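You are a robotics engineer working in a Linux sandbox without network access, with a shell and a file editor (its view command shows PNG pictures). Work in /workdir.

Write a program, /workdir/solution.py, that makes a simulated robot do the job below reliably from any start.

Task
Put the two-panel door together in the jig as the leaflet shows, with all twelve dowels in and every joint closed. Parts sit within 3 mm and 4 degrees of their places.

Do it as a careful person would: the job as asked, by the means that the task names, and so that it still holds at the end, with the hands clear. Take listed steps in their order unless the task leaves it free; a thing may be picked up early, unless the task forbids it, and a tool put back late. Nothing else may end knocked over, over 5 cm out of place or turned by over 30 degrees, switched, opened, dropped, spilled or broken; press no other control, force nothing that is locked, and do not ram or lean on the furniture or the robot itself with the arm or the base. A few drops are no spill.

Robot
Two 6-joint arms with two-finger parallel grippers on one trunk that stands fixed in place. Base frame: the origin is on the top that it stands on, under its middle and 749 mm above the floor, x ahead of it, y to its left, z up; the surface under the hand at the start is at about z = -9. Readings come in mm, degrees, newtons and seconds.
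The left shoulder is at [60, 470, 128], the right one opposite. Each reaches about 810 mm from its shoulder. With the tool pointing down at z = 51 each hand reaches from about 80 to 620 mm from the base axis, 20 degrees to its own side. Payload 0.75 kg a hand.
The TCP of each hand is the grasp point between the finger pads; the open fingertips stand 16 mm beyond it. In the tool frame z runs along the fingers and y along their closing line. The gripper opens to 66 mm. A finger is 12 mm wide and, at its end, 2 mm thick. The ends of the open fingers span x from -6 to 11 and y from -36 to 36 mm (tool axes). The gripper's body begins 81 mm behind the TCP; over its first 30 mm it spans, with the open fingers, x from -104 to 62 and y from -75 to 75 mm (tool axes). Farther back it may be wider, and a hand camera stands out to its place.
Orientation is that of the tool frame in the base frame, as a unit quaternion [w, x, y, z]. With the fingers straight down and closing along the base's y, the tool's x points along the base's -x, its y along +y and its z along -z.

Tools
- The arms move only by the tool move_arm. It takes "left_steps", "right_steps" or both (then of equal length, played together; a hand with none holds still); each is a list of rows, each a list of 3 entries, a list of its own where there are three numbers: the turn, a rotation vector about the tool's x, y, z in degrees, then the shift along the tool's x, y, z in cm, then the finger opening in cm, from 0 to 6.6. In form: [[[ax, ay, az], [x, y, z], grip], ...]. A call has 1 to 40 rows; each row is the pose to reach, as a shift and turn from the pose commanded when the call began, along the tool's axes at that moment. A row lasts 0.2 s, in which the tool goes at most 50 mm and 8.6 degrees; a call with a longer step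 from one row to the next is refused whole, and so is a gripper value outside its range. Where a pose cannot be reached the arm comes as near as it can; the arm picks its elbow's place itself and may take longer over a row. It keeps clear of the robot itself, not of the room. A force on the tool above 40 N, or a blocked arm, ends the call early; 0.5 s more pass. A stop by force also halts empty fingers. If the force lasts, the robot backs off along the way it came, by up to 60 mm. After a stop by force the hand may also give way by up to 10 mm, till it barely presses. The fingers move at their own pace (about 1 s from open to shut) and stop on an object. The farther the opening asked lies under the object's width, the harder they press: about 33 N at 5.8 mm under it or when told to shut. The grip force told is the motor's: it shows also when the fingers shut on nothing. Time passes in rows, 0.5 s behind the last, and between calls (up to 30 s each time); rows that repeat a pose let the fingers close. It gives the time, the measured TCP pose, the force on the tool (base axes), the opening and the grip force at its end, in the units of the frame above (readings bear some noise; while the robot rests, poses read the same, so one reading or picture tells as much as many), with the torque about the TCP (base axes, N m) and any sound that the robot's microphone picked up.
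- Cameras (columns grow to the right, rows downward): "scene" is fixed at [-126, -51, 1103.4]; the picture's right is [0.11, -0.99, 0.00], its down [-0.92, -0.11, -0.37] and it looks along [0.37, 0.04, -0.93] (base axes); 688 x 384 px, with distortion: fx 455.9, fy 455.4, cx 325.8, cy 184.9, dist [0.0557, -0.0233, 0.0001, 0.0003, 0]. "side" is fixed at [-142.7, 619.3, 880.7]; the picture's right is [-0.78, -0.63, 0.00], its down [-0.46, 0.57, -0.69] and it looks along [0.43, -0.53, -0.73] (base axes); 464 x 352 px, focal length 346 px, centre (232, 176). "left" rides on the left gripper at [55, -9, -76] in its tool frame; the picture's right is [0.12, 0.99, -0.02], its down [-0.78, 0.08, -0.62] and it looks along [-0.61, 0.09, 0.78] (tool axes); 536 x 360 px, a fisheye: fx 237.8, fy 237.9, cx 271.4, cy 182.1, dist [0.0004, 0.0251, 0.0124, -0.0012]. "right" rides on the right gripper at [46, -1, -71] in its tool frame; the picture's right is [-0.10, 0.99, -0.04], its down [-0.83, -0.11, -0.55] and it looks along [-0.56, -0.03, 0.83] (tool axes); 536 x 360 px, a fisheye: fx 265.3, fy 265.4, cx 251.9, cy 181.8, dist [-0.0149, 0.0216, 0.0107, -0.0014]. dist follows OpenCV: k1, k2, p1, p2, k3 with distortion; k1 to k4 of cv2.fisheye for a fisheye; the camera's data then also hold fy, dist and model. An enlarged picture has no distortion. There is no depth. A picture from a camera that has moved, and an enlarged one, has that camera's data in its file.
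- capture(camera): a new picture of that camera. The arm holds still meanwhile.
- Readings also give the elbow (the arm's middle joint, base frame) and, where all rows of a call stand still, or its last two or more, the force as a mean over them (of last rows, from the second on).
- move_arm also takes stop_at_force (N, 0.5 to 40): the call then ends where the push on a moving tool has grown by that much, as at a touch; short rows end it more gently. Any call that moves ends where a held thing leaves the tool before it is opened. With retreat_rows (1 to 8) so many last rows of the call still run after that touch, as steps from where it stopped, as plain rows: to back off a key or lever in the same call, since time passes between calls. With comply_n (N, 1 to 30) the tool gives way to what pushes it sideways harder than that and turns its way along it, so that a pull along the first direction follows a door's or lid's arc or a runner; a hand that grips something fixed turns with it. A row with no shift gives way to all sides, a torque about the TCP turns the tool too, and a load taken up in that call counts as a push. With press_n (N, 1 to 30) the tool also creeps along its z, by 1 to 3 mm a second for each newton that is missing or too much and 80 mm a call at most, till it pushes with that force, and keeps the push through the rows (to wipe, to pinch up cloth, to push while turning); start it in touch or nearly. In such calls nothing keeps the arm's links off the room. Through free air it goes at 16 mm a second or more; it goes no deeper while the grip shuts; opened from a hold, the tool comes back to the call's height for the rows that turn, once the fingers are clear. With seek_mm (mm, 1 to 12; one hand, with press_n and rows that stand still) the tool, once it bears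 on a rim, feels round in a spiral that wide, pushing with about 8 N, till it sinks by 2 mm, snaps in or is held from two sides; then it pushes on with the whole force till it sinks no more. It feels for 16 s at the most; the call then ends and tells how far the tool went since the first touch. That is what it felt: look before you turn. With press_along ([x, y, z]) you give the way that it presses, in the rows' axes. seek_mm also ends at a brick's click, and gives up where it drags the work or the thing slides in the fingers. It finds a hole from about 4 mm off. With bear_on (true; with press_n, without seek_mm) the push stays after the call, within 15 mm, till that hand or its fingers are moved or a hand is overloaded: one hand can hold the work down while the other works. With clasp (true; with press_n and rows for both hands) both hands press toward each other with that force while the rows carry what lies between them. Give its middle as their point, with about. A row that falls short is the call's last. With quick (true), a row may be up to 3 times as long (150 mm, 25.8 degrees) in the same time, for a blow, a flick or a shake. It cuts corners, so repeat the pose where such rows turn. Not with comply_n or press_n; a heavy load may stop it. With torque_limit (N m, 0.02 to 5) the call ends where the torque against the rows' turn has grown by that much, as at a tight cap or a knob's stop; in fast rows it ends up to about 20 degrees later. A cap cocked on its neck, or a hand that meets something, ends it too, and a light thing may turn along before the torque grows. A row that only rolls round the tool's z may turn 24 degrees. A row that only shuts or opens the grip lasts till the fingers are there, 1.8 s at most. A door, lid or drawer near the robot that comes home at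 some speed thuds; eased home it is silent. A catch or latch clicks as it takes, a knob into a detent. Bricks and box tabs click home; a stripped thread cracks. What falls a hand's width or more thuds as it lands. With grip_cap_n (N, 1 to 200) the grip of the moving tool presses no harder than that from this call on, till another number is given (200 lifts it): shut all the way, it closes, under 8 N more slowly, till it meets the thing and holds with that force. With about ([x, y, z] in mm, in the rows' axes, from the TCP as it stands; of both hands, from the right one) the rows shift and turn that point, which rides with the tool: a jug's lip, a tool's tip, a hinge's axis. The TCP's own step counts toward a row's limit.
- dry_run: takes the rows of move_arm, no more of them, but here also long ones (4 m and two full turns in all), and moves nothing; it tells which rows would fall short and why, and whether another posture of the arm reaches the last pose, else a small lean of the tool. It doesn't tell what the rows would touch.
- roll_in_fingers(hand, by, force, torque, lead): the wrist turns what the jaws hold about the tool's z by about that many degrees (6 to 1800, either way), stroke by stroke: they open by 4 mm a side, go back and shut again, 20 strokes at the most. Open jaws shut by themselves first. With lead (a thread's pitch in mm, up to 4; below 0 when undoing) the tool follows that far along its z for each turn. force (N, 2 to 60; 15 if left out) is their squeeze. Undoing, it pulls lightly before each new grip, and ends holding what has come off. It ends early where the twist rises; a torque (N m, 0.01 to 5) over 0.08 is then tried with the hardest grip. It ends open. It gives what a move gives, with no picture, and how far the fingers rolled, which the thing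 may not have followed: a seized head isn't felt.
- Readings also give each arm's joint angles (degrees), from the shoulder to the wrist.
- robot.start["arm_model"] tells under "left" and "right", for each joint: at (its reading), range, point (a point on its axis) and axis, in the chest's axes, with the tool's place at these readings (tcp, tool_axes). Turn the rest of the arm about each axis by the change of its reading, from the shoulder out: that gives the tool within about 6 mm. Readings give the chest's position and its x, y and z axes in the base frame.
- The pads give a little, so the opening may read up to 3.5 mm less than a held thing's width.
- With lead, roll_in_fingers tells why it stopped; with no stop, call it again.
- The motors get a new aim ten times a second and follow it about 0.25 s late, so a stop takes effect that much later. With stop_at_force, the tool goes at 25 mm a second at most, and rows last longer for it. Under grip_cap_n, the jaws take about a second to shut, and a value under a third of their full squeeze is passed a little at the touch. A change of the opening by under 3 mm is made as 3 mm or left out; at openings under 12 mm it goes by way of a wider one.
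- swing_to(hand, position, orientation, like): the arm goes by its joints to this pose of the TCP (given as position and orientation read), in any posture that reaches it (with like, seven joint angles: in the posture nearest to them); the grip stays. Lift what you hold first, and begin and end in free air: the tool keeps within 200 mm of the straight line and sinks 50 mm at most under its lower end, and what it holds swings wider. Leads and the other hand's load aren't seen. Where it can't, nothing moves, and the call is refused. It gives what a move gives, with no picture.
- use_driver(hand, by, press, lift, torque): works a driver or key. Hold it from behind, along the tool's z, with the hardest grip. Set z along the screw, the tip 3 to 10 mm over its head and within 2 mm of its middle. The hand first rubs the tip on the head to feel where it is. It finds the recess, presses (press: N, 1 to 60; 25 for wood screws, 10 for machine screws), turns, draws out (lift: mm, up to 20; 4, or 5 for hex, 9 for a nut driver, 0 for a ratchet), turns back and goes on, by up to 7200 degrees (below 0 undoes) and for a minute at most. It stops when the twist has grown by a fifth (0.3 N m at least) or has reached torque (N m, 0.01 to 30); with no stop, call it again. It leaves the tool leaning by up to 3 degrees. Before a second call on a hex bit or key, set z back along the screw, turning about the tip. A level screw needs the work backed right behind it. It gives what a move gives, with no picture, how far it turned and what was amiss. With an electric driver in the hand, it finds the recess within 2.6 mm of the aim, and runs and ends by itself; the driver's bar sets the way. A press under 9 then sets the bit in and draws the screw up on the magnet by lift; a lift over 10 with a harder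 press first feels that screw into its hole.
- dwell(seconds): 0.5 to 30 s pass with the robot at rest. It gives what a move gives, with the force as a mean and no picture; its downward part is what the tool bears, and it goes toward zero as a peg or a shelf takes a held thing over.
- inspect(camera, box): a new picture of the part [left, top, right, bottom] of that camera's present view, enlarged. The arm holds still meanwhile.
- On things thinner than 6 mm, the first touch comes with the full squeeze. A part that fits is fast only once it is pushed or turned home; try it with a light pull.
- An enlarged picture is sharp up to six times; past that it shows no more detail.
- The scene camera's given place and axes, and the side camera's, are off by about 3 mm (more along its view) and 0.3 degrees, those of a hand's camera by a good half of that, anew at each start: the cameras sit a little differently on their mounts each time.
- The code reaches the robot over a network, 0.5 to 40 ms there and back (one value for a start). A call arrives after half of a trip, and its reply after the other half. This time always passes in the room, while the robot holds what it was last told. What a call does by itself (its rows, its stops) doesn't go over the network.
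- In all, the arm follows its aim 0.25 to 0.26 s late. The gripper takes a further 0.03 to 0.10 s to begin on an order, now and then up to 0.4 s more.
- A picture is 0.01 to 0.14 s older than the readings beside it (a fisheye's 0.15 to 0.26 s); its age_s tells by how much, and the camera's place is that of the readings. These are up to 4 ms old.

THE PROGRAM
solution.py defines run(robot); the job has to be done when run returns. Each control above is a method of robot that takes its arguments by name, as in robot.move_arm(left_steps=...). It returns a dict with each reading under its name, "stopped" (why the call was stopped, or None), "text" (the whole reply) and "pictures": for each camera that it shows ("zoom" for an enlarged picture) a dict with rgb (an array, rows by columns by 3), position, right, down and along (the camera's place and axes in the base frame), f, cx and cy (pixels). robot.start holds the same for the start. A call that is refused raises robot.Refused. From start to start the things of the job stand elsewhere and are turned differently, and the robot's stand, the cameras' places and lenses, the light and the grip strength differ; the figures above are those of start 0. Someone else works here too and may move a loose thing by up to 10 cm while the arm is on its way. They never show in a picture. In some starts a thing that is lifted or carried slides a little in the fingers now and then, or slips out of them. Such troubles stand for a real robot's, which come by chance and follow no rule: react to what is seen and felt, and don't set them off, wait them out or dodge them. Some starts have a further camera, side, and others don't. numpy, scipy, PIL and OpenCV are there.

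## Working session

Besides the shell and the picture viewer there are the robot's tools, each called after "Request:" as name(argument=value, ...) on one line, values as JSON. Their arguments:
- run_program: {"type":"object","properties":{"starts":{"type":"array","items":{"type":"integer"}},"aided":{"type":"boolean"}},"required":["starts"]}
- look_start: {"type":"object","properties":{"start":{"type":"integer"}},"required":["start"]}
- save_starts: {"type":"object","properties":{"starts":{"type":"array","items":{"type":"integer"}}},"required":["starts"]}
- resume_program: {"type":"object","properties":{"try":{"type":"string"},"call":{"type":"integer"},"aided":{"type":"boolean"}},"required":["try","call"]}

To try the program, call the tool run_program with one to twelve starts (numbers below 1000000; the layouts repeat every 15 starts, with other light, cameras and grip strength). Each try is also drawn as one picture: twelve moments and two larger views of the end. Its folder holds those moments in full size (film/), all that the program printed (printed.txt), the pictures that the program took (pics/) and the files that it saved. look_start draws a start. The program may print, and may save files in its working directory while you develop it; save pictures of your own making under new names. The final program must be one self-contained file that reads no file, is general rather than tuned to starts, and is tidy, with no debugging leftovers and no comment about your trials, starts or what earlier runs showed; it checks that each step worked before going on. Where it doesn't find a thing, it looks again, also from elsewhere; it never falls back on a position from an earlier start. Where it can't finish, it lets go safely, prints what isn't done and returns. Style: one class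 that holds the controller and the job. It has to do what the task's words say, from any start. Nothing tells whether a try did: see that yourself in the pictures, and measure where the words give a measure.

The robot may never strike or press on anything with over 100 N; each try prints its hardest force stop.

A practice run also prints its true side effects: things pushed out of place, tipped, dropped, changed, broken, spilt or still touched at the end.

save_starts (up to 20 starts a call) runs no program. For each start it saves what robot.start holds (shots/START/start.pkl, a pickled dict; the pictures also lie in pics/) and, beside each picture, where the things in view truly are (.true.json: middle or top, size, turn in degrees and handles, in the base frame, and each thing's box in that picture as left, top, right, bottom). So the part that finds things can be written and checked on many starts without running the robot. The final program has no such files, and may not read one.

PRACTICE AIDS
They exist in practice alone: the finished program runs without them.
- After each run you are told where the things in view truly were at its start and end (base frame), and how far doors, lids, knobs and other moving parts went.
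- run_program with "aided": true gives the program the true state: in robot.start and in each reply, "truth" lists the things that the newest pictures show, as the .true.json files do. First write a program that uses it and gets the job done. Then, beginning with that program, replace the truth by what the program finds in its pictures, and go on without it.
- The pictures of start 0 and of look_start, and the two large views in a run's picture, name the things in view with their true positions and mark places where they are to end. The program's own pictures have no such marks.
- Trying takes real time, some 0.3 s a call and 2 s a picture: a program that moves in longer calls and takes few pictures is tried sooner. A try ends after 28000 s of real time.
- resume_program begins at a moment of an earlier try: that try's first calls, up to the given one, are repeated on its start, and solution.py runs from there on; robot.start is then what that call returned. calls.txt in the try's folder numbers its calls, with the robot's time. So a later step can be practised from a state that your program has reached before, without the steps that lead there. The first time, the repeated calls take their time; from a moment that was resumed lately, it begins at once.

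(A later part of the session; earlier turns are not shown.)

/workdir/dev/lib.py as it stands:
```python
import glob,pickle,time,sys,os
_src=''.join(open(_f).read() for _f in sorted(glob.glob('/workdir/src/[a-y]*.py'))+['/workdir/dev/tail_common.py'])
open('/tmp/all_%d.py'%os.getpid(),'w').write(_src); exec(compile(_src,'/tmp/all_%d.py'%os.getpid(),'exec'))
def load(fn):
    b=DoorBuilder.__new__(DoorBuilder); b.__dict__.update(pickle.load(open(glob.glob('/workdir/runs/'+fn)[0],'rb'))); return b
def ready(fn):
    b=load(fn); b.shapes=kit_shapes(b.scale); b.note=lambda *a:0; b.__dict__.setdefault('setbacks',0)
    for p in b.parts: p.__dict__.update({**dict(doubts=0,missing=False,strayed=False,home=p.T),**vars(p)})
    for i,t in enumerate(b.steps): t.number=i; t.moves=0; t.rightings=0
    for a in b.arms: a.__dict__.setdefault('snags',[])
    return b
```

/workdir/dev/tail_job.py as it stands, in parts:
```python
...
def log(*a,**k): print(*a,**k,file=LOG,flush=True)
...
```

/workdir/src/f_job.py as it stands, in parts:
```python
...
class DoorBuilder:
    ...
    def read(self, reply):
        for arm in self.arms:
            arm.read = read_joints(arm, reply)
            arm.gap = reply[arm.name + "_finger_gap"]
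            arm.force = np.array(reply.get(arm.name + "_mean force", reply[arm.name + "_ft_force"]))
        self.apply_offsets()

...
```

Request:
run_program(starts=[1005,1009,1010,1006,1012,119,176,177,178])

```text
start 1005: the program ran to its end; ended at 5012 s after 1521 calls; force stops 0; side effects: none; picture: runs/071_start1005/film.png
truly, at the start (base frame, mm): door stile middle [368.0, -67.0, -1.0], turned -94.0 degrees; door stile middle [250.0, 0.0, 0.0], turned -94.0 degrees; single-grooved rail middle [347.0, 327.0, 5.0], turned 88.0 degrees; twin-grooved rail middle [324.0, 249.0, 5.0], turned 86.0 degrees; single-grooved rail middle [357.0, 397.0, 5.0], turned -89.0 degrees; door panel middle [354.0, -377.0, 84.0], turned -94.0 degrees; door panel middle [414.0, -381.0, 84.0], turned -94.0 degrees; fluted dowel middle [223.0, -297.0, 12.0], turned -94.0 degrees; fluted dowel middle [221.0, -325.0, 12.0], turned -94.0 degrees; fluted dowel middle [219.0, -353.0, 12.0], turned -94.0 degrees; fluted dowel middle [217.0, -381.0, 12.0], turned -94.0 degrees; fluted dowel middle [215.0, -409.0, 12.0], turned -94.0 degrees; fluted dowel middle [213.0, -436.0, 12.0], turned -94.0 degrees; fluted dowel middle [255.0, -299.0, 12.0], turned -94.0 degrees; fluted dowel middle [253.0, -327.0, 12.0], turned -94.0 degrees; fluted dowel middle [251.0, -355.0, 12.0], turned -94.0 degrees
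truly, at the end (base frame, mm): door stile middle [314.0, -27.0, 225.0], turned -94.0 degrees; door stile middle [314.0, -27.0, 18.0], turned -94.0 degrees; single-grooved rail middle [326.0, 139.0, 122.0], turned -93.0 degrees; twin-grooved rail middle [314.0, -27.0, 122.0], turned -94.0 degrees; single-grooved rail middle [302.0, -194.0, 122.0], turned 87.0 degrees; door panel middle [308.0, -110.0, 121.0], turned 86.0 degrees; door panel middle [320.0, 56.0, 121.0], turned -94.0 degrees
done 19 real 5650 cpu 368

start 1009: the program ran to its end; ended at 4108 s after 1314 calls; force stops 0; side effects: none; picture: runs/071_start1009/film.png
truly, at the start (base frame, mm): door stile middle [407.0, 44.0, 6.0], turned -105.0 degrees; door stile middle [174.0, -4.0, 7.0], turned -94.0 degrees; single-grooved rail middle [295.0, 379.0, 12.0], turned 83.0 degrees; twin-grooved rail middle [308.0, 313.0, 12.0], turned 84.0 degrees; single-grooved rail middle [317.0, 442.0, 12.0], turned -101.0 degrees; door panel middle [331.0, -323.0, 94.0], turned -93.0 degrees; door panel middle [393.0, -326.0, 94.0], turned -93.0 degrees; fluted dowel middle [200.0, -243.0, 20.0], turned -93.0 degrees; fluted dowel middle [199.0, -272.0, 20.0], turned -93.0 degrees; fluted dowel middle [197.0, -301.0, 20.0], turned -93.0 degrees; fluted dowel middle [195.0, -330.0, 20.0], turned -93.0 degrees; fluted dowel middle [194.0, -358.0, 20.0], turned -93.0 degrees; fluted dowel middle [192.0, -387.0, 20.0], turned -93.0 degrees; fluted dowel middle [233.0, -245.0, 20.0], turned -93.0 degrees; fluted dowel middle [231.0, -274.0, 20.0], turned -93.0 degrees; fluted dowel middle [230.0, -302.0, 20.0], turned -93.0 degrees
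truly, at the end (base frame, mm): door stile middle [286.0, 26.0, 240.0], turned -93.0 degrees; door stile middle [286.0, 25.0, 26.0], turned -93.0 degrees; single-grooved rail middle [277.0, -147.0, 133.0], turned 86.0 degrees; twin-grooved rail middle [286.0, 25.0, 133.0], turned 88.0 degrees; single-grooved rail middle [296.0, 198.0, 133.0], turned -92.0 degrees; door panel middle [282.0, -61.0, 132.0], turned -93.0 degrees; door panel middle [291.0, 111.0, 132.0], turned -93.0 degrees; fluted dowel middle [287.0, 35.0, 48.0], turned -170.0 degrees; fluted dowel middle [286.0, 16.0, 47.0], turned 67.0 degrees; fluted dowel middle [296.0, 207.0, 47.0], turned 45.0 degrees; fluted dowel middle [287.0, 35.0, 216.0], turned -3.0 degrees; fluted dowel middle [286.0, 16.0, 216.0], turned 11.0 degrees; fluted dowel middle [296.0, 207.0, 216.0], turned 88.0 degrees; fluted dowel middle [295.0, 188.0, 216.0], turned -33.0 degrees
done 19 real 4067 cpu 276

start 1010: the program ran to its end; ended at 4391 s after 1402 calls; force stops 0; side effects: none; picture: runs/071_start1010/film.png
truly, at the start (base frame, mm): door stile middle [386.0, -18.0, 5.0], turned -86.0 degrees; door stile middle [132.0, 24.0, 2.0], turned -99.0 degrees; single-grooved rail middle [319.0, 291.0, 10.0], turned -93.0 degrees; twin-grooved rail middle [321.0, 355.0, 10.0], turned -88.0 degrees; single-grooved rail middle [330.0, 441.0, 10.0], turned -105.0 degrees; door panel middle [321.0, -341.0, 91.0], turned -95.0 degrees; door panel middle [387.0, -346.0, 91.0], turned -95.0 degrees; fluted dowel middle [192.0, -259.0, 17.0], turned -95.0 degrees; fluted dowel middle [190.0, -287.0, 17.0], turned -95.0 degrees; fluted dowel middle [187.0, -316.0, 17.0], turned -95.0 degrees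; fluted dowel middle [185.0, -344.0, 17.0], turned -95.0 degrees; fluted dowel middle [183.0, -372.0, 17.0], turned -95.0 degrees; fluted dowel middle [180.0, -400.0, 17.0], turned -95.0 degrees; fluted dowel middle [224.0, -262.0, 17.0], turned -95.0 degrees; fluted dowel middle [222.0, -290.0, 17.0], turned -95.0 degrees; fluted dowel middle [219.0, -318.0, 17.0], turned -95.0 degrees
truly, at the end (base frame, mm): door stile middle [285.0, 9.0, 23.0], turned -95.0 degrees; door stile middle [285.0, 9.0, 234.0], turned -95.0 degrees; single-grooved rail middle [299.0, 178.0, 129.0], turned -96.0 degrees; twin-grooved rail middle [285.0, 9.0, 129.0], turned -95.0 degrees; single-grooved rail middle [271.0, -160.0, 129.0], turned 85.0 degrees; door panel middle [278.0, -75.0, 128.0], turned 85.0 degrees; door panel middle [292.0, 94.0, 128.0], turned -95.0 degrees; fluted dowel middle [286.0, 18.0, 44.0], turned -111.0 degrees; fluted dowel middle [284.0, -1.0, 45.0], turned 40.0 degrees; fluted dowel middle [300.0, 187.0, 44.0], turned 44.0 degrees; fluted dowel middle [299.0, 169.0, 44.0], turned 5.0 degrees; fluted dowel middle [272.0, -151.0, 44.0], turned -170.0 degrees; fluted dowel middle [270.0, -170.0, 44.0], turned 94.0 degrees; fluted dowel middle [286.0, 19.0, 211.0], turned 160.0 degrees; fluted dowel middle [284.0, 0.0, 211.0], turned 35.0 degrees; fluted dowel middle [300.0, 187.0, 211.0], turned -110.0 degrees
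done 19 real 4683 cpu 288

start 1006: the program ran to its end; ended at 5131 s after 1622 calls; force stops 0; side effects: none; picture: runs/071_start1006/film.png
truly, at the start (base frame, mm): door stile middle [377.0, 22.0, 8.0], turned -98.0 degrees; door stile middle [199.0, 49.0, 8.0], turned -95.0 degrees; single-grooved rail middle [321.0, 267.0, 13.0], turned -103.0 degrees; twin-grooved rail middle [316.0, 354.0, 13.0], turned -92.0 degrees; single-grooved rail middle [334.0, 436.0, 13.0], turned -111.0 degrees; door panel middle [331.0, -344.0, 93.0], turned -95.0 degrees; door panel middle [396.0, -349.0, 93.0], turned -95.0 degrees; fluted dowel middle [201.0, -262.0, 21.0], turned -95.0 degrees; fluted dowel middle [199.0, -290.0, 21.0], turned -95.0 degrees; fluted dowel middle [197.0, -318.0, 21.0], turned -95.0 degrees; fluted dowel middle [194.0, -346.0, 21.0], turned -95.0 degrees; fluted dowel middle [192.0, -374.0, 21.0], turned -95.0 degrees; fluted dowel middle [190.0, -402.0, 21.0], turned -95.0 degrees; fluted dowel middle [233.0, -265.0, 21.0], turned -95.0 degrees; fluted dowel middle [231.0, -293.0, 21.0], turned -95.0 degrees; fluted dowel middle [228.0, -321.0, 21.0], turned -95.0 degrees
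truly, at the end (base frame, mm): door stile middle [295.0, 6.0, 27.0], turned -95.0 degrees; door stile middle [295.0, 7.0, 235.0], turned -95.0 degrees; single-grooved rail middle [309.0, 173.0, 131.0], turned -96.0 degrees; twin-grooved rail middle [295.0, 6.0, 131.0], turned -95.0 degrees; single-grooved rail middle [281.0, -161.0, 131.0], turned 85.0 degrees; door panel middle [288.0, -77.0, 130.0], turned -95.0 degrees; door panel middle [302.0, 90.0, 130.0], turned -95.0 degrees; fluted dowel middle [296.0, 15.0, 48.0], turned -111.0 degrees; fluted dowel middle [294.0, -3.0, 47.0], turned 5.0 degrees; fluted dowel middle [295.0, 16.0, 212.0], turned -7.0 degrees; fluted dowel middle [294.0, -3.0, 212.0], turned -21.0 degrees; fluted dowel middle [310.0, 183.0, 212.0], turned 34.0 degrees
   #1420 stopped in row 14 (left hand): the held thing left the tool; the commanded pose is now the measured one
Setback: the stile has slipped out of the left hand.
done 19 real 5336 cpu 358

start 1012: the program ran to its end; ended at 4583 s after 1390 calls; force stops 0; side effects: none; picture: runs/071_start1012/film.png
truly, at the start (base frame, mm): door stile middle [423.0, -42.0, 7.0], turned -78.0 degrees; door stile middle [233.0, 10.0, 8.0], turned -89.0 degrees; single-grooved rail middle [324.0, 247.0, 13.0], turned -87.0 degrees; twin-grooved rail middle [325.0, 312.0, 13.0], turned -93.0 degrees; single-grooved rail middle [331.0, 396.0, 13.0], turned -103.0 degrees; door panel middle [352.0, -393.0, 93.0], turned -94.0 degrees; door panel middle [412.0, -396.0, 93.0], turned -94.0 degrees; fluted dowel middle [221.0, -313.0, 20.0], turned -94.0 degrees; fluted dowel middle [219.0, -342.0, 20.0], turned -94.0 degrees; fluted dowel middle [218.0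, -370.0, 20.0], turned -94.0 degrees; fluted dowel middle [216.0, -398.0, 20.0], turned -94.0 degrees; fluted dowel middle [214.0, -426.0, 20.0], turned -94.0 degrees; fluted dowel middle [212.0, -454.0, 20.0], turned -94.0 degrees; fluted dowel middle [253.0, -316.0, 20.0], turned -94.0 degrees; fluted dowel middle [251.0, -344.0, 20.0], turned -94.0 degrees; fluted dowel middle [249.0, -372.0, 20.0], turned -94.0 degrees
truly, at the end (base frame, mm): door stile middle [309.0, -43.0, 234.0], turned -94.0 degrees; door stile middle [310.0, -44.0, 26.0], turned -94.0 degrees; single-grooved rail middle [321.0, 124.0, 130.0], turned -94.0 degrees; twin-grooved rail middle [310.0, -43.0, 130.0], turned -94.0 degrees; single-grooved rail middle [299.0, -211.0, 130.0], turned 86.0 degrees; door panel middle [304.0, -127.0, 129.0], turned 86.0 degrees; door panel middle [315.0, 41.0, 129.0], turned -94.0 degrees; fluted dowel middle [310.0, -34.0, 46.0], turned -140.0 degrees; fluted dowel middle [309.0, -53.0, 46.0], turned -111.0 degrees; fluted dowel middle [321.0, 133.0, 46.0], turned 68.0 degrees; fluted dowel middle [320.0, 115.0, 46.0], turned 71.0 degrees; fluted dowel middle [310.0, -34.0, 212.0], turned -143.0 degrees; fluted dowel middle [309.0, -53.0, 213.0], turned 57.0 degrees; fluted dowel middle [321.0, 134.0, 212.0], turned 11.0 degrees; fluted dowel middle [320.0, 115.0, 211.0], turned 25.0 degrees; fluted dowel middle [299.0, -202.0, 211.0], turned -84.0 degrees
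done 19 real 5003 cpu 343

start 119: the program ran to its end; ended at 5402 s after 1618 calls; force stops 0; side effects: none; picture: runs/071_start119/film.png
truly, at the start (base frame, mm): door stile middle [389.0, -57.0, 9.0], turned -84.0 degrees; door stile middle [182.0, -5.0, 8.0], turned -93.0 degrees; single-grooved rail middle [326.0, 314.0, 14.0], turned -96.0 degrees; twin-grooved rail middle [329.0, 392.0, 14.0], turned -88.0 degrees; single-grooved rail middle [327.0, 243.0, 14.0], turned -103.0 degrees; door panel middle [351.0, -389.0, 99.0], turned -93.0 degrees; door panel middle [415.0, -392.0, 99.0], turned -93.0 degrees; fluted dowel middle [212.0, -458.0, 22.0], turned -93.0 degrees; door leaflet middle [610.0, 249.0, 131.0], turned -79.0 degrees
truly, at the end (base frame, mm): door stile middle [303.0, -42.0, 29.0], turned -93.0 degrees; door stile middle [303.0, -41.0, 250.0], turned -93.0 degrees; single-grooved rail middle [295.0, -219.0, 139.0], turned 88.0 degrees; twin-grooved rail middle [303.0, -41.0, 139.0], turned -92.0 degrees; single-grooved rail middle [311.0, 136.0, 139.0], turned -93.0 degrees; door panel middle [299.0, -131.0, 138.0], turned -93.0 degrees; door panel middle [307.0, 47.0, 138.0], turned -93.0 degrees
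done 19 real 5389 cpu 376

start 176: the program ran to its end; ended at 4728 s after 1481 calls; force stops 0; side effects: none; picture: runs/071_start176/film.png
truly, at the start (base frame, mm): door stile middle [363.0, -48.0, 3.0], turned -95.0 degrees; door stile middle [215.0, 43.0, 3.0], turned -89.0 degrees; single-grooved rail middle [299.0, 281.0, 8.0], turned -95.0 degrees; twin-grooved rail middle [293.0, 354.0, 8.0], turned -92.0 degrees; single-grooved rail middle [283.0, 414.0, 8.0], turned -91.0 degrees; door panel middle [336.0, -352.0, 92.0], turned -92.0 degrees; door panel middle [400.0, -354.0, 92.0], turned -92.0 degrees; fluted dowel middle [203.0, -274.0, 16.0], turned -92.0 degrees; fluted dowel middle [202.0, -304.0, 16.0], turned -92.0 degrees; fluted dowel middle [202.0, -333.0, 16.0], turned -92.0 degrees; fluted dowel middle [201.0, -363.0, 16.0], turned -92.0 degrees; fluted dowel middle [200.0, -393.0, 16.0], turned -92.0 degrees; fluted dowel middle [199.0, -422.0, 16.0], turned -92.0 degrees; fluted dowel middle [237.0, -275.0, 16.0], turned -92.0 degrees; fluted dowel middle [236.0, -305.0, 16.0], turned -92.0 degrees; fluted dowel middle [235.0, -334.0, 16.0], turned -92.0 degrees
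truly, at the end (base frame, mm): door stile middle [283.0, -5.0, 241.0], turned -92.0 degrees; door stile middle [283.0, -5.0, 22.0], turned -92.0 degrees; single-grooved rail middle [288.0, 172.0, 132.0], turned -92.0 degrees; twin-grooved rail middle [283.0, -5.0, 132.0], turned -92.0 degrees; single-grooved rail middle [278.0, -182.0, 132.0], turned 87.0 degrees; door panel middle [281.0, -93.0, 131.0], turned 88.0 degrees; door panel middle [286.0, 84.0, 131.0], turned -92.0 degrees; fluted dowel middle [284.0, 4.0, 44.0], turned -77.0 degrees; fluted dowel middle [283.0, -15.0, 44.0], turned 69.0 degrees; fluted dowel middle [289.0, 181.0, 44.0], turned 37.0 degrees; fluted dowel middle [288.0, 161.0, 44.0], turned 73.0 degrees; fluted dowel middle [278.0, -172.0, 44.0], turned -168.0 degrees; fluted dowel middle [278.0, -192.0, 44.0], turned 11.0 degrees; fluted dowel middle [283.0, 5.0, 217.0], turned -111.0 degrees; fluted dowel middle [283.0, -15.0, 217.0], turned 42.0 degrees; fluted dowel middle [289.0, 181.0, 219.0], turned -82.0 degrees
done 19 real 4908 cpu 342

start 177: the program ran to its end; ended at 4483 s after 1466 calls; force stops 0; side effects: none; picture: runs/071_start177/film.png
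truly, at the start (base frame, mm): door stile middle [411.0, 48.0, -1.0], turned -86.0 degrees; door stile middle [211.0, -21.0, -1.0], turned -88.0 degrees; single-grooved rail middle [296.0, 305.0, 4.0], turned -88.0 degrees; twin-grooved rail middle [263.0, 449.0, 4.0], turned 93.0 degrees; single-grooved rail middle [254.0, 377.0, 4.0], turned 95.0 degrees; door panel middle [419.0, -314.0, 88.0], turned -83.0 degrees; door panel middle [482.0, -307.0, 88.0], turned -83.0 degrees; fluted dowel middle [276.0, -258.0, 12.0], turned -83.0 degrees; fluted dowel middle [280.0, -287.0, 12.0], turned -83.0 degrees; fluted dowel middle [283.0, -316.0, 12.0], turned -83.0 degrees; fluted dowel middle [287.0, -345.0, 12.0], turned -83.0 degrees; fluted dowel middle [290.0, -374.0, 12.0], turned -83.0 degrees; fluted dowel middle [294.0, -403.0, 12.0], turned -83.0 degrees; fluted dowel middle [309.0, -254.0, 12.0], turned -83.0 degrees; fluted dowel middle [313.0, -283.0, 12.0], turned -83.0 degrees; fluted dowel middle [316.0, -312.0, 12.0], turned -83.0 degrees
truly, at the end (base frame, mm): door stile middle [315.0, 20.0, 18.0], turned -83.0 degrees; door stile middle [314.0, 20.0, 236.0], turned 97.0 degrees; single-grooved rail middle [294.0, 194.0, 127.0], turned -84.0 degrees; twin-grooved rail middle [315.0, 20.0, 127.0], turned 97.0 degrees; single-grooved rail middle [336.0, -154.0, 127.0], turned 97.0 degrees; door panel middle [325.0, -66.0, 126.0], turned -83.0 degrees; door panel middle [304.0, 108.0, 126.0], turned -83.0 degrees; fluted dowel middle [314.0, 30.0, 39.0], turned -98.0 degrees; fluted dowel middle [316.0, 10.0, 40.0], turned -81.0 degrees; fluted dowel middle [293.0, 204.0, 40.0], turned 50.0 degrees; fluted dowel middle [295.0, 184.0, 39.0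], turned 52.0 degrees; fluted dowel middle [335.0, -144.0, 39.0], turned -133.0 degrees; fluted dowel middle [337.0, -164.0, 39.0], turned -13.0 degrees; fluted dowel middle [314.0, 30.0, 212.0], turned -129.0 degrees; fluted dowel middle [316.0, 10.0, 212.0], turned -10.0 degrees; fluted dowel middle [293.0, 204.0, 212.0], turned 112.0 degrees
done 19 real 4853 cpu 282

start 178: the program ran to its end; ended at 4904 s after 1494 calls; force stops 0; side effects: none; picture: runs/071_start178/film.png
truly, at the start (base frame, mm): door stile middle [396.0, -54.0, 8.0], turned -89.0 degrees; door stile middle [225.0, 3.0, 8.0], turned -91.0 degrees; single-grooved rail middle [338.0, 351.0, 13.0], turned -98.0 degrees; twin-grooved rail middle [317.0, 272.0, 13.0], turned -97.0 degrees; single-grooved rail middle [348.0, 423.0, 13.0], turned -107.0 degrees; door panel middle [345.0, -354.0, 98.0], turned -94.0 degrees; door panel middle [408.0, -359.0, 98.0], turned -94.0 degrees; door leaflet middle [635.0, 276.0, 128.0], turned -85.0 degrees
truly, at the end (base frame, mm): door stile middle [306.0, -6.0, 247.0], turned -94.0 degrees; door stile middle [306.0, -6.0, 28.0], turned 86.0 degrees; single-grooved rail middle [319.0, 170.0, 137.0], turned -95.0 degrees; twin-grooved rail middle [306.0, -6.0, 137.0], turned -94.0 degrees; single-grooved rail middle [293.0, -182.0, 137.0], turned 85.0 degrees; door panel middle [300.0, -94.0, 136.0], turned -94.0 degrees; door panel middle [312.0, 82.0, 136.0], turned -94.0 degrees
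done 19 real 4925 cpu 330
```

```bash
cd /workdir; cp -r src src_run071; for d in runs/071_*; do echo "$d: $(grep -o 'scale [0-9.]*' $d/log.txt) setbacks $(grep -c SETBACK $d/log.txt) $(grep -c 'left out' $d/printed.txt) last: $(grep -o 'stands [^a-z]*' $d/log.txt | tail -1)"; done; cat dev/l.sh dev/r.sh; python3 dev/stops.py 2>/dev/null | tail -12
```

```text
runs/071_start1005: scale 0.934 setbacks 0 0 last: stands [[0.8 -0.1 0.] [0.8 -0.6 0.1]] 
runs/071_start1006: scale 0.937 setbacks 1 0 last: stands [[0.8 -0.3 0.] [0.8 0.5 -0.]] 
runs/071_start1009: scale 0.964 setbacks 0 0 last: stands [[0 -0.4 0.1] [0 -0.1 0.2]] 
runs/071_start1010: scale 0.948 setbacks 0 0 last: stands [[0.5 0.1 -0.2] [0.5 -0.2 0.2]] 
runs/071_start1012: scale 0.938 setbacks 0 0 last: stands [[0.4 0.4 0.2] [0.4 0.3 -0.]] 
runs/071_start119: scale 0.995 setbacks 0 0 last: stands [[0.7 -0.4 -0.1] [0.7 0 -0.2]] 
runs/071_start176: scale 0.988 setbacks 0 0 last: stands [[0.2 0 0.1] [0.2 0 0.3]] 
runs/071_start177: scale 0.980 setbacks 0 0 last: stands [[-0.5 0 0.2] [-0.5 0.1 0.]] 
runs/071_start178: scale 0.987 setbacks 0 0 last: stands [[-0.4 0.1 0.] [-0.4 0.1 0.4]] 
#!/bin/bash
# l.sh RUN_startK [WIDTH] : log without stirs
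sed -E 's/A\[[^]]*\]!? ?//g; s/\[0\.[0-9 .]+\] d/d/; s/-?[0-9]+\/-?[0-9]+\[[^]]*\] ?/~/g; s/ck[0-9]+ ?//g' /workdir/runs/$1/log.txt | cut -c1-${2:-200}
#!/bin/bash
# r.sh RUN_startK : recovery lines of the log
grep -E 'DROP|pale|seek|FOUND|SETBACK|^==|^ck|#[0-9]+ (take|hand_over)' /workdir/runs/$1/log.txt | grep -v 'slipped out' | sed -E 's/ \[[-0-9. ]+\] d \[[-0-9. ]+\]//; s/ck[0-9]+ ?//g; s/A\[[^]]*\]!? ?//g; s/-?[0-9]+\/-?[0-9]+\[[^]]*\] ?//g; s/\[.(advance|regroup).*//; s/ t=[0-9]+//; s/None //; s/feet.*//' | tr '\n' ' ' | sed 's/== /\n== /g; s/  */ /g'; echo
041_start111 333 the arm would meet the robot's body ?
041_start112 1374 the arm can't take that pose from this posture ?
042 125 467 r glide 5 9 would meet the robot's 6.0 [0 -13 150 22 66 23.] [189 -402 40.] waist -3 foot 9 pole 283 self 59 | at rest -3
042 125 472 r glide 4 9 would meet the robot's 6.0 [0 -12 149 22 68 23.] [190 -402 44.] waist -1 foot 12 pole 283 self 56 | at rest -2
042 125 477 r glide 4 9 would meet the robot's 6.0 [0 -13 149 22 68 23.] [189 -401 44.] waist -2 foot 11 pole 283 self 56 | at rest -3
042 125 481 r glide 3 10 would meet the robot's 5.0 [1 -14 148 21 69 25.] [188 -401 51.] waist -2 foot 16 pole 283 self 54 | at rest -3
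055 163 195 r follow 29 243 would meet the robot's 13.0 [64 14 89 79 87 -15.] [72 -3 296.] waist 155 foot 268 pole 17 self 57 | at rest 138
055 163 209 r follow 1 207 would meet the robot's 15.0 [110 20 33 78 58 -147.] [-268 -55 610.] waist 143 foot 273 pole 29 self 65 | at rest 138
060_start163 424 the arm is stretched ?
065 170 594 r follow 6 9 would meet the robot's 5.0 [0 -12 149 21 66 24.] [189 -403 38.] waist -3 foot 8 pole 283 self 59 | at rest -2
065 170 606 r follow 5 9 would meet the robot's 7.0 [1 -12 149 21 66 24.] [190 -401 40.] waist -1 foot 10 pole 282 self 59 | at rest -3
065 170 620 r follow 3 9 would meet the robot's 4.0 [2 -16 149 21 69 -153.] [187 -398 54.] waist -5 foot 17 pole 283 self 49 | at rest -6
```

View /workdir/runs/071_start1009/film.png

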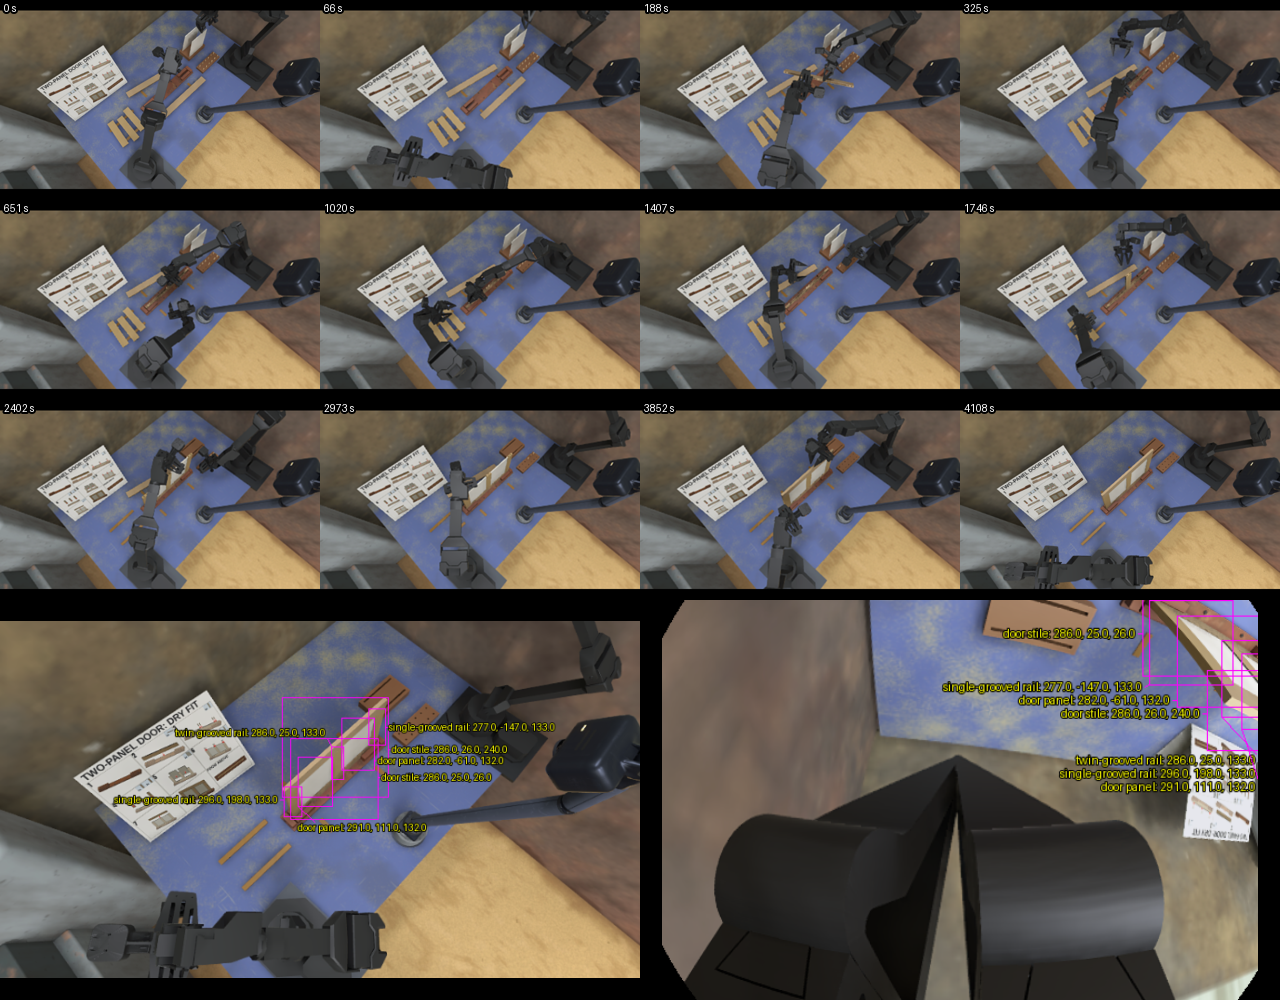

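```bash
cd /workdir; grep -n RAIL_HOLE src/b_shapes.py | head -2
```

```text
13:RAIL_HOLE = 21.0
```

```bash
cd /workdir && cat > dev/sum.py <<'E'
import re,sys,glob
for d in sorted(glob.glob('/workdir/runs/%s_*'%sys.argv[1])):
    t=open(d+'/log.txt').read(); out=[]
    for blk in re.split(r'\n== ',t)[1:]:
        n=blk.split()[0]
        c=''.join({'take':'t','hand_over':'h','put':'p','standing':'s','seek':'S','hover':'v','scoop':'c'}.get(m,'?') for m in re.findall(r'\n#\d+ (take|hand_over|put|standing|seek|hover|scoop) \d',blk))
        out.append(n+':'+c)
    lo=sorted((float(a),k,n) for n,k,a in re.findall(r'\n#(\d+) (take|hand_over|put|standing) ([\d.]+)',t))[:3]
    print(d.split('start')[-1],' '.join(out),'| low',*['%s#%s %.2f'%(k[0],n,a) for a,k,n in lo])
E
python3 dev/sum.py 071; grep -h roll runs/071_*/log.txt | cut -c1-80
```

```text
1005 0:hpps 1:ppss 2:pps 3:ppsss 4:ppppss 5:pss 6:ppss 7:pps 8:hpps 9:pps 10:hpps 11:ppps 12:pss 13:ppss 14:hppss 15:ppsss 16:ps 17:ppss 18:hppss | low p#967 0.85 p#394 0.86 p#791 0.86
1006 0:hpps 1:pps 2:ppsss 3:ppsss 4:pss 5:ppsss 6:pppss 7:pps 8:hppps 9:pps 10:hpps 11:pps 12:pss 13:ppsss 14:hpss 15:hpss 16:pss 17:ppss 18:SS 9:s 10:s 18:hppss | low p#1012 0.89 p#847 0.89 p#586 0.90
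1009 0:hpps 1:pps 2:pps 3:ppss 4:ppsss 5:pss 6:ps 7:hpps 8:hpps 9:pps 10:hpps 11:pps 12:pss 13:pss 14:hpss 15:hpss 16:ps 17:pss 18:hppss | low h#991 0.77 s#649 0.84 p#681 0.88
1010 0:hpps 1:pss 2:ps 3:pss 4:ppsss 5:pss 6:ppss 7:hpps 8:hpps 9:pps 10:hppps 11:ppps 12:pss 13:pss 14:hpss 15:hpss 16:pss 17:ps 18:hppss | low p#767 0.82 p#1149 0.86 h#1061 0.88
1012 0:hpps 1:pss 2:pss 3:pps 4:pss 5:ps 6:pss 7:hpps 8:hpps 9:pps 10:hpps 11:pppppppps 12:ppss 13:ps 14:ppss 15:pss 16:pss 17:pss 18:hppss | low p#1301 0.73 p#1181 0.85 h#671 0.87
119 0:hpps 1:ppss 2:ppss 3:ppss 4:pss 5:ppss 6:ppss 7:hpps 8:hpps 9:pps 10:hpps 11:pps 12:pss 13:pss 14:hpss 15:ppsss 16:pss 17:pss 18:hpppss 8:s 9:s 8:s 9:s 8:s 18:s | low s#1573 0.84 p#774 0.85 s#1563 0.87
176 0:hpps 1:pss 2:ppss 3:psss 4:pss 5:ppss 6:ppss 7:hpps 8:hpps 9:pps 10:hpps 11:ppps 12:pss 13:pss 14:hpss 15:hpss 16:pss 17:pss 18:hppss | low s#189 0.83 p#783 0.85 p#795 0.86
177 0:hpps 1:pss 2:pss 3:pss 4:ppss 5:psss 6:pss 7:hpps 8:hppps 9:pps 10:hpps 11:pps 12:pss 13:ppss 14:hpss 15:hpss 16:pss 17:ppss 18:hppss | low p#771 0.87 s#1072 0.87 s#1134 0.87
178 0:hpps 1:pps 2:ppss 3:pppsss 4:ppsss 5:ps 6:ppss 7:pps 8:hpps 9:pps 10:hpps 11:ppps 12:pss 13:pppss 14:hpss 15:hpss 16:pss 17:ppps 18:hppss | low p#1285 0.79 p#1317 0.83 p#962 0.85
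#1521 roll s90 t75 r94 r91 p94 p94 s98 
#1429 roll s94 t72 r90 r95 p97 p97 A[0 0 1.] 
#1437 roll s89 t73 r89 r93 p97 p97 A[0 1 0.] 
#1622 roll s91 t86 r78 r97 p94 p94 s98 
#1314 roll s81 t96 r98 r89 p94 p94 s95 
#1402 roll s85 t75 r77 r66 p94 p94 s89 
#1390 roll s95 t97 r76 r90 p94 p94 s94 
#1530 roll s87 t70 r88 r92 p94 p94 s94 
#1554 roll s88 t69 r82 r93 p67 p94 s95 
#1583 roll s87 t58 r83 r67 p94 p94 s97 
#1618 roll s89 t87 r80 r65 p94 p94 s96 
#1481 roll s91 t93 r90 r92 p94 p94 s98 
#1466 roll s91 t82 r96 r91 p94 p94 s98 
#1494 roll s85 t87 r92 r79 p94 p94 s97 
```

```bash
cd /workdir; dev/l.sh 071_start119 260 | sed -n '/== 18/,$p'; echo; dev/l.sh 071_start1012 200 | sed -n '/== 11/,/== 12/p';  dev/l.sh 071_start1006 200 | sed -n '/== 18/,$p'
```

```text
== 18 stile t=4408 
#1353 last_look 0.97 d [-0.1 -0.1 -0.2 0.1 0 -0.] 
#1365 hand_over 0.98 d [1.2 -0.2 -0.1 0.2 -0.1 0.1] 
#1394 put 0.98 d [1.4 0.1 0.6 -0.1 -0.1 0.2] m93 m89 m94 m95 m90 m95 m95 m94 m93 m92 m94 feet [13.9 11.8] ~~~~~~
#1420 put 0.99 d [0.1 0.1 0.5 0 -0.7 -0.2] m94 m87 m97 m91 m95 m95 m95 m96 m93 m88 m94 feet [6.4 1.6] ~~~~~~~
#1445 put 0.97 d [-0.2 -0.2 -0.4 0 -0.1 0.] m88 m86 m97 m88 m90 m90 m90 m88 m88 m72 m90 feet [-8.8 -13.4] ~
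#1466 standing 0.88 d [-0.7 1.8 0.2 -0.2 0 0.] stands [[-1.2 1 0.1] [-1.1 -0.3 -0.1]] ~~~~~~~~~~~~~~~~~~
#1519 standing 0.98 d [0.9 -0.2 0.2 0 -0.1 0.2] stands [[0.4 0.1 -0.2] [0.4 0.1 -0.1]] lean8 74 75 74 88 87 [0.6 -0.4 -0.4] lean9 78 83 87 83 92 [0.4 0.1 -0.7] 
#1530 roll s87 t70 r88 r92 p94 p94 s94 
== 8 rail t=5045 
#1538 standing 0.89 d [0.2 2 -0.2 -1.1 0.4 0.2] stands [[0.4 -0.1 -0.1]] 
== 9 rail t=5085 
#1544 standing 0.89 d [-0.5 -1 0.6 0.4 -0.1 0.6] stands [[1.3 -0.1 0.6]] lean8 65 76 80 82 81 [0.1 0.1 -0.1] lean9 65 93 88 82 83 [3.8 2.3 0.9] 
#1554 roll s88 t69 r82 r93 p67 p94 s95 
== 8 rail t=5131 
#1563 standing 0.87 d [-0.7 0.8 -0.2 -0.2 -0.4 0.2] stands [[-0.6 0.2 -0.2]] 
== 9 rail t=5176 
#1573 standing 0.84 d [3.4 -5.9 -0.8 3.8 2.1 -1.] stands [[0.7 -0.4 0.]] lean8 65 78 77 87 93 [-0.1 0.2 -0.1] lean18 65 96 96 97 96 96 97 97 [0.1 0.2 -0.] 
#1583 roll s87 t58 r83 r67 p94 p94 s97 
== 8 rail t=5256 
#1593 standing 0.89 d [-0.4 0.7 0.2 0.1 -0.2 -0.3] stands [[0.4 -0.3 -0.2]] 
== 18 stile t=5310 
#1610 standing 0.98 d [0.2 0.2 0.2 0 0 -0.1] stands [[0.7 -0.4 -0.1] [0.7 0 -0.2]] 
#1618 roll s89 t87 r80 r65 p94 p94 s96 

== 11 panel t=2334 
#714 last_look 0.92 d [-1.6 0.1 -0.1 0 0 0.3] 
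#728 put 0.87 d [-1.2 0.3 3.8 0 0.4 0.] m99 m98 feet [18.5 17.] ~~~~
#739 put 0.96 d [-1.7 -0.4 0.3 -0.2 3 0.] m98 m70 feet [1.6 -5.4] ~~~~
#749 put 0.97 d [-3.9 0.1 0 -0.1 3.1 -0.3] m99 m99 feet [0.9 -5.6] ~~~~
#760 put 0.96 d [1 -0.2 0.7 -0.1 2.4 0.4] m99 m98 feet [1 -3.7] ~~~~
#771 put 0.95 d [-0.5 0.4 -0.2 0.1 -1.8 -0.3] m97 m98 feet [-4.8 -0.1] ~~~~
#781 put 0.98 d [-0.3 0 0.6 0.1 2 0.2] m97 m97 feet [0.8 -2.6] ~~~~
#793 put 0.91 d [0.8 -0.3 0.2 0 -1.5 -0.2] m98 m97 feet [-3.1 1.3] ~~~~~
#806 put 0.98 d [-0.8 0.2 0.3 0.1 0.4 -0.] m93 m97 feet [-4.6 -6.4] ~~
#817 standing 0.99 d [-0.3 -2 -1 -0.2 -0.1 0.1] stands [[-0.8 0.2 -0.]] m99 m97 
== 12 dowel t=2658 
== 18 stile t=4405 
#1414 last_look 0.97 d [0.1 0.6 0.5 0.2 0.1 -0.1] 
SETBACK #1420 the stile has slipped out of the left hand ['advance', 'hand_over', 'travel', 'go', 'follow', 'follow', 'play', 'play', 'check_grips']
lean9 79 93 93 95 [-0.4 -0.1 -1.] lean10 72 74 97 85 85 [-0.6 0.4 0.1] 
#1429 roll s94 t72 r90 r95 p97 p97 
#1437 roll s89 t73 r89 r93 p97 p97 
#1446 pale 3 None 0.64 [167 7 5 -92 0 86.] 
#1446 seek 0.98 d [42.4 -0.4 29.2 4.6 2.4 0.3] 
#1451 pale 6 None 0.54 [167 5 7 -92 0 96.] 
#1451 seek 0.99 d [0 -0.7 -0.1 0.2 0 -0.1] grooves [-0.18 0.2] 
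FOUND stile [167 10 7 -92 0 95.] None 
== 9 rail t=4499 
#1459 standing 0.95 d [-0.2 0.3 0.1 -0.2 0 0.1] stands [[0.6 -0.8 0.1]] 
== 10 panel t=4540 
#1465 standing 0.94 d [-0.2 -0.4 0.7 0.6 -0.2 -0.1] stands [[-0.3 -0.3 0.5]] m93 m88 
== 18 stile t=4563 
#1468 last_look 0.97 d [0 0.5 -0.3 0.2 0 0.1] 
#1481 hand_over 0.96 d [0.5 -0.2 -0.6 0.1 -0.1 -0.2] 
#1512 put 0.98 d [1.5 0 0.8 -0.2 0.1 0.1] m82 m93 m90 m86 m91 m92 m95 m95 m94 m92 m95 feet [15.1 14.3] ~~~
#1539 put 0.97 d [0 0.2 -0.1 -0.2 -0.1 -0.1] m97 m94 m85 m88 m88 m88 m88 m90 m76 m88 m88 feet [-13 -10.5] ~
#1559 standing 0.98 d [0.1 1 -0.1 -0.1 0 -0.3] stands [[0.9 0 0.2] [0.9 0.3 0.2]] ~~~~~~~~~~~~~~~~~~
#1612 standing 0.97 d [0.1 0.2 0.2 0.2 0 0.1] stands [[0.8 -0.3 0.] [0.8 0.5 -0.]] 
#1622 roll s91 t86 r78 r97 p94 p94 s98 
```

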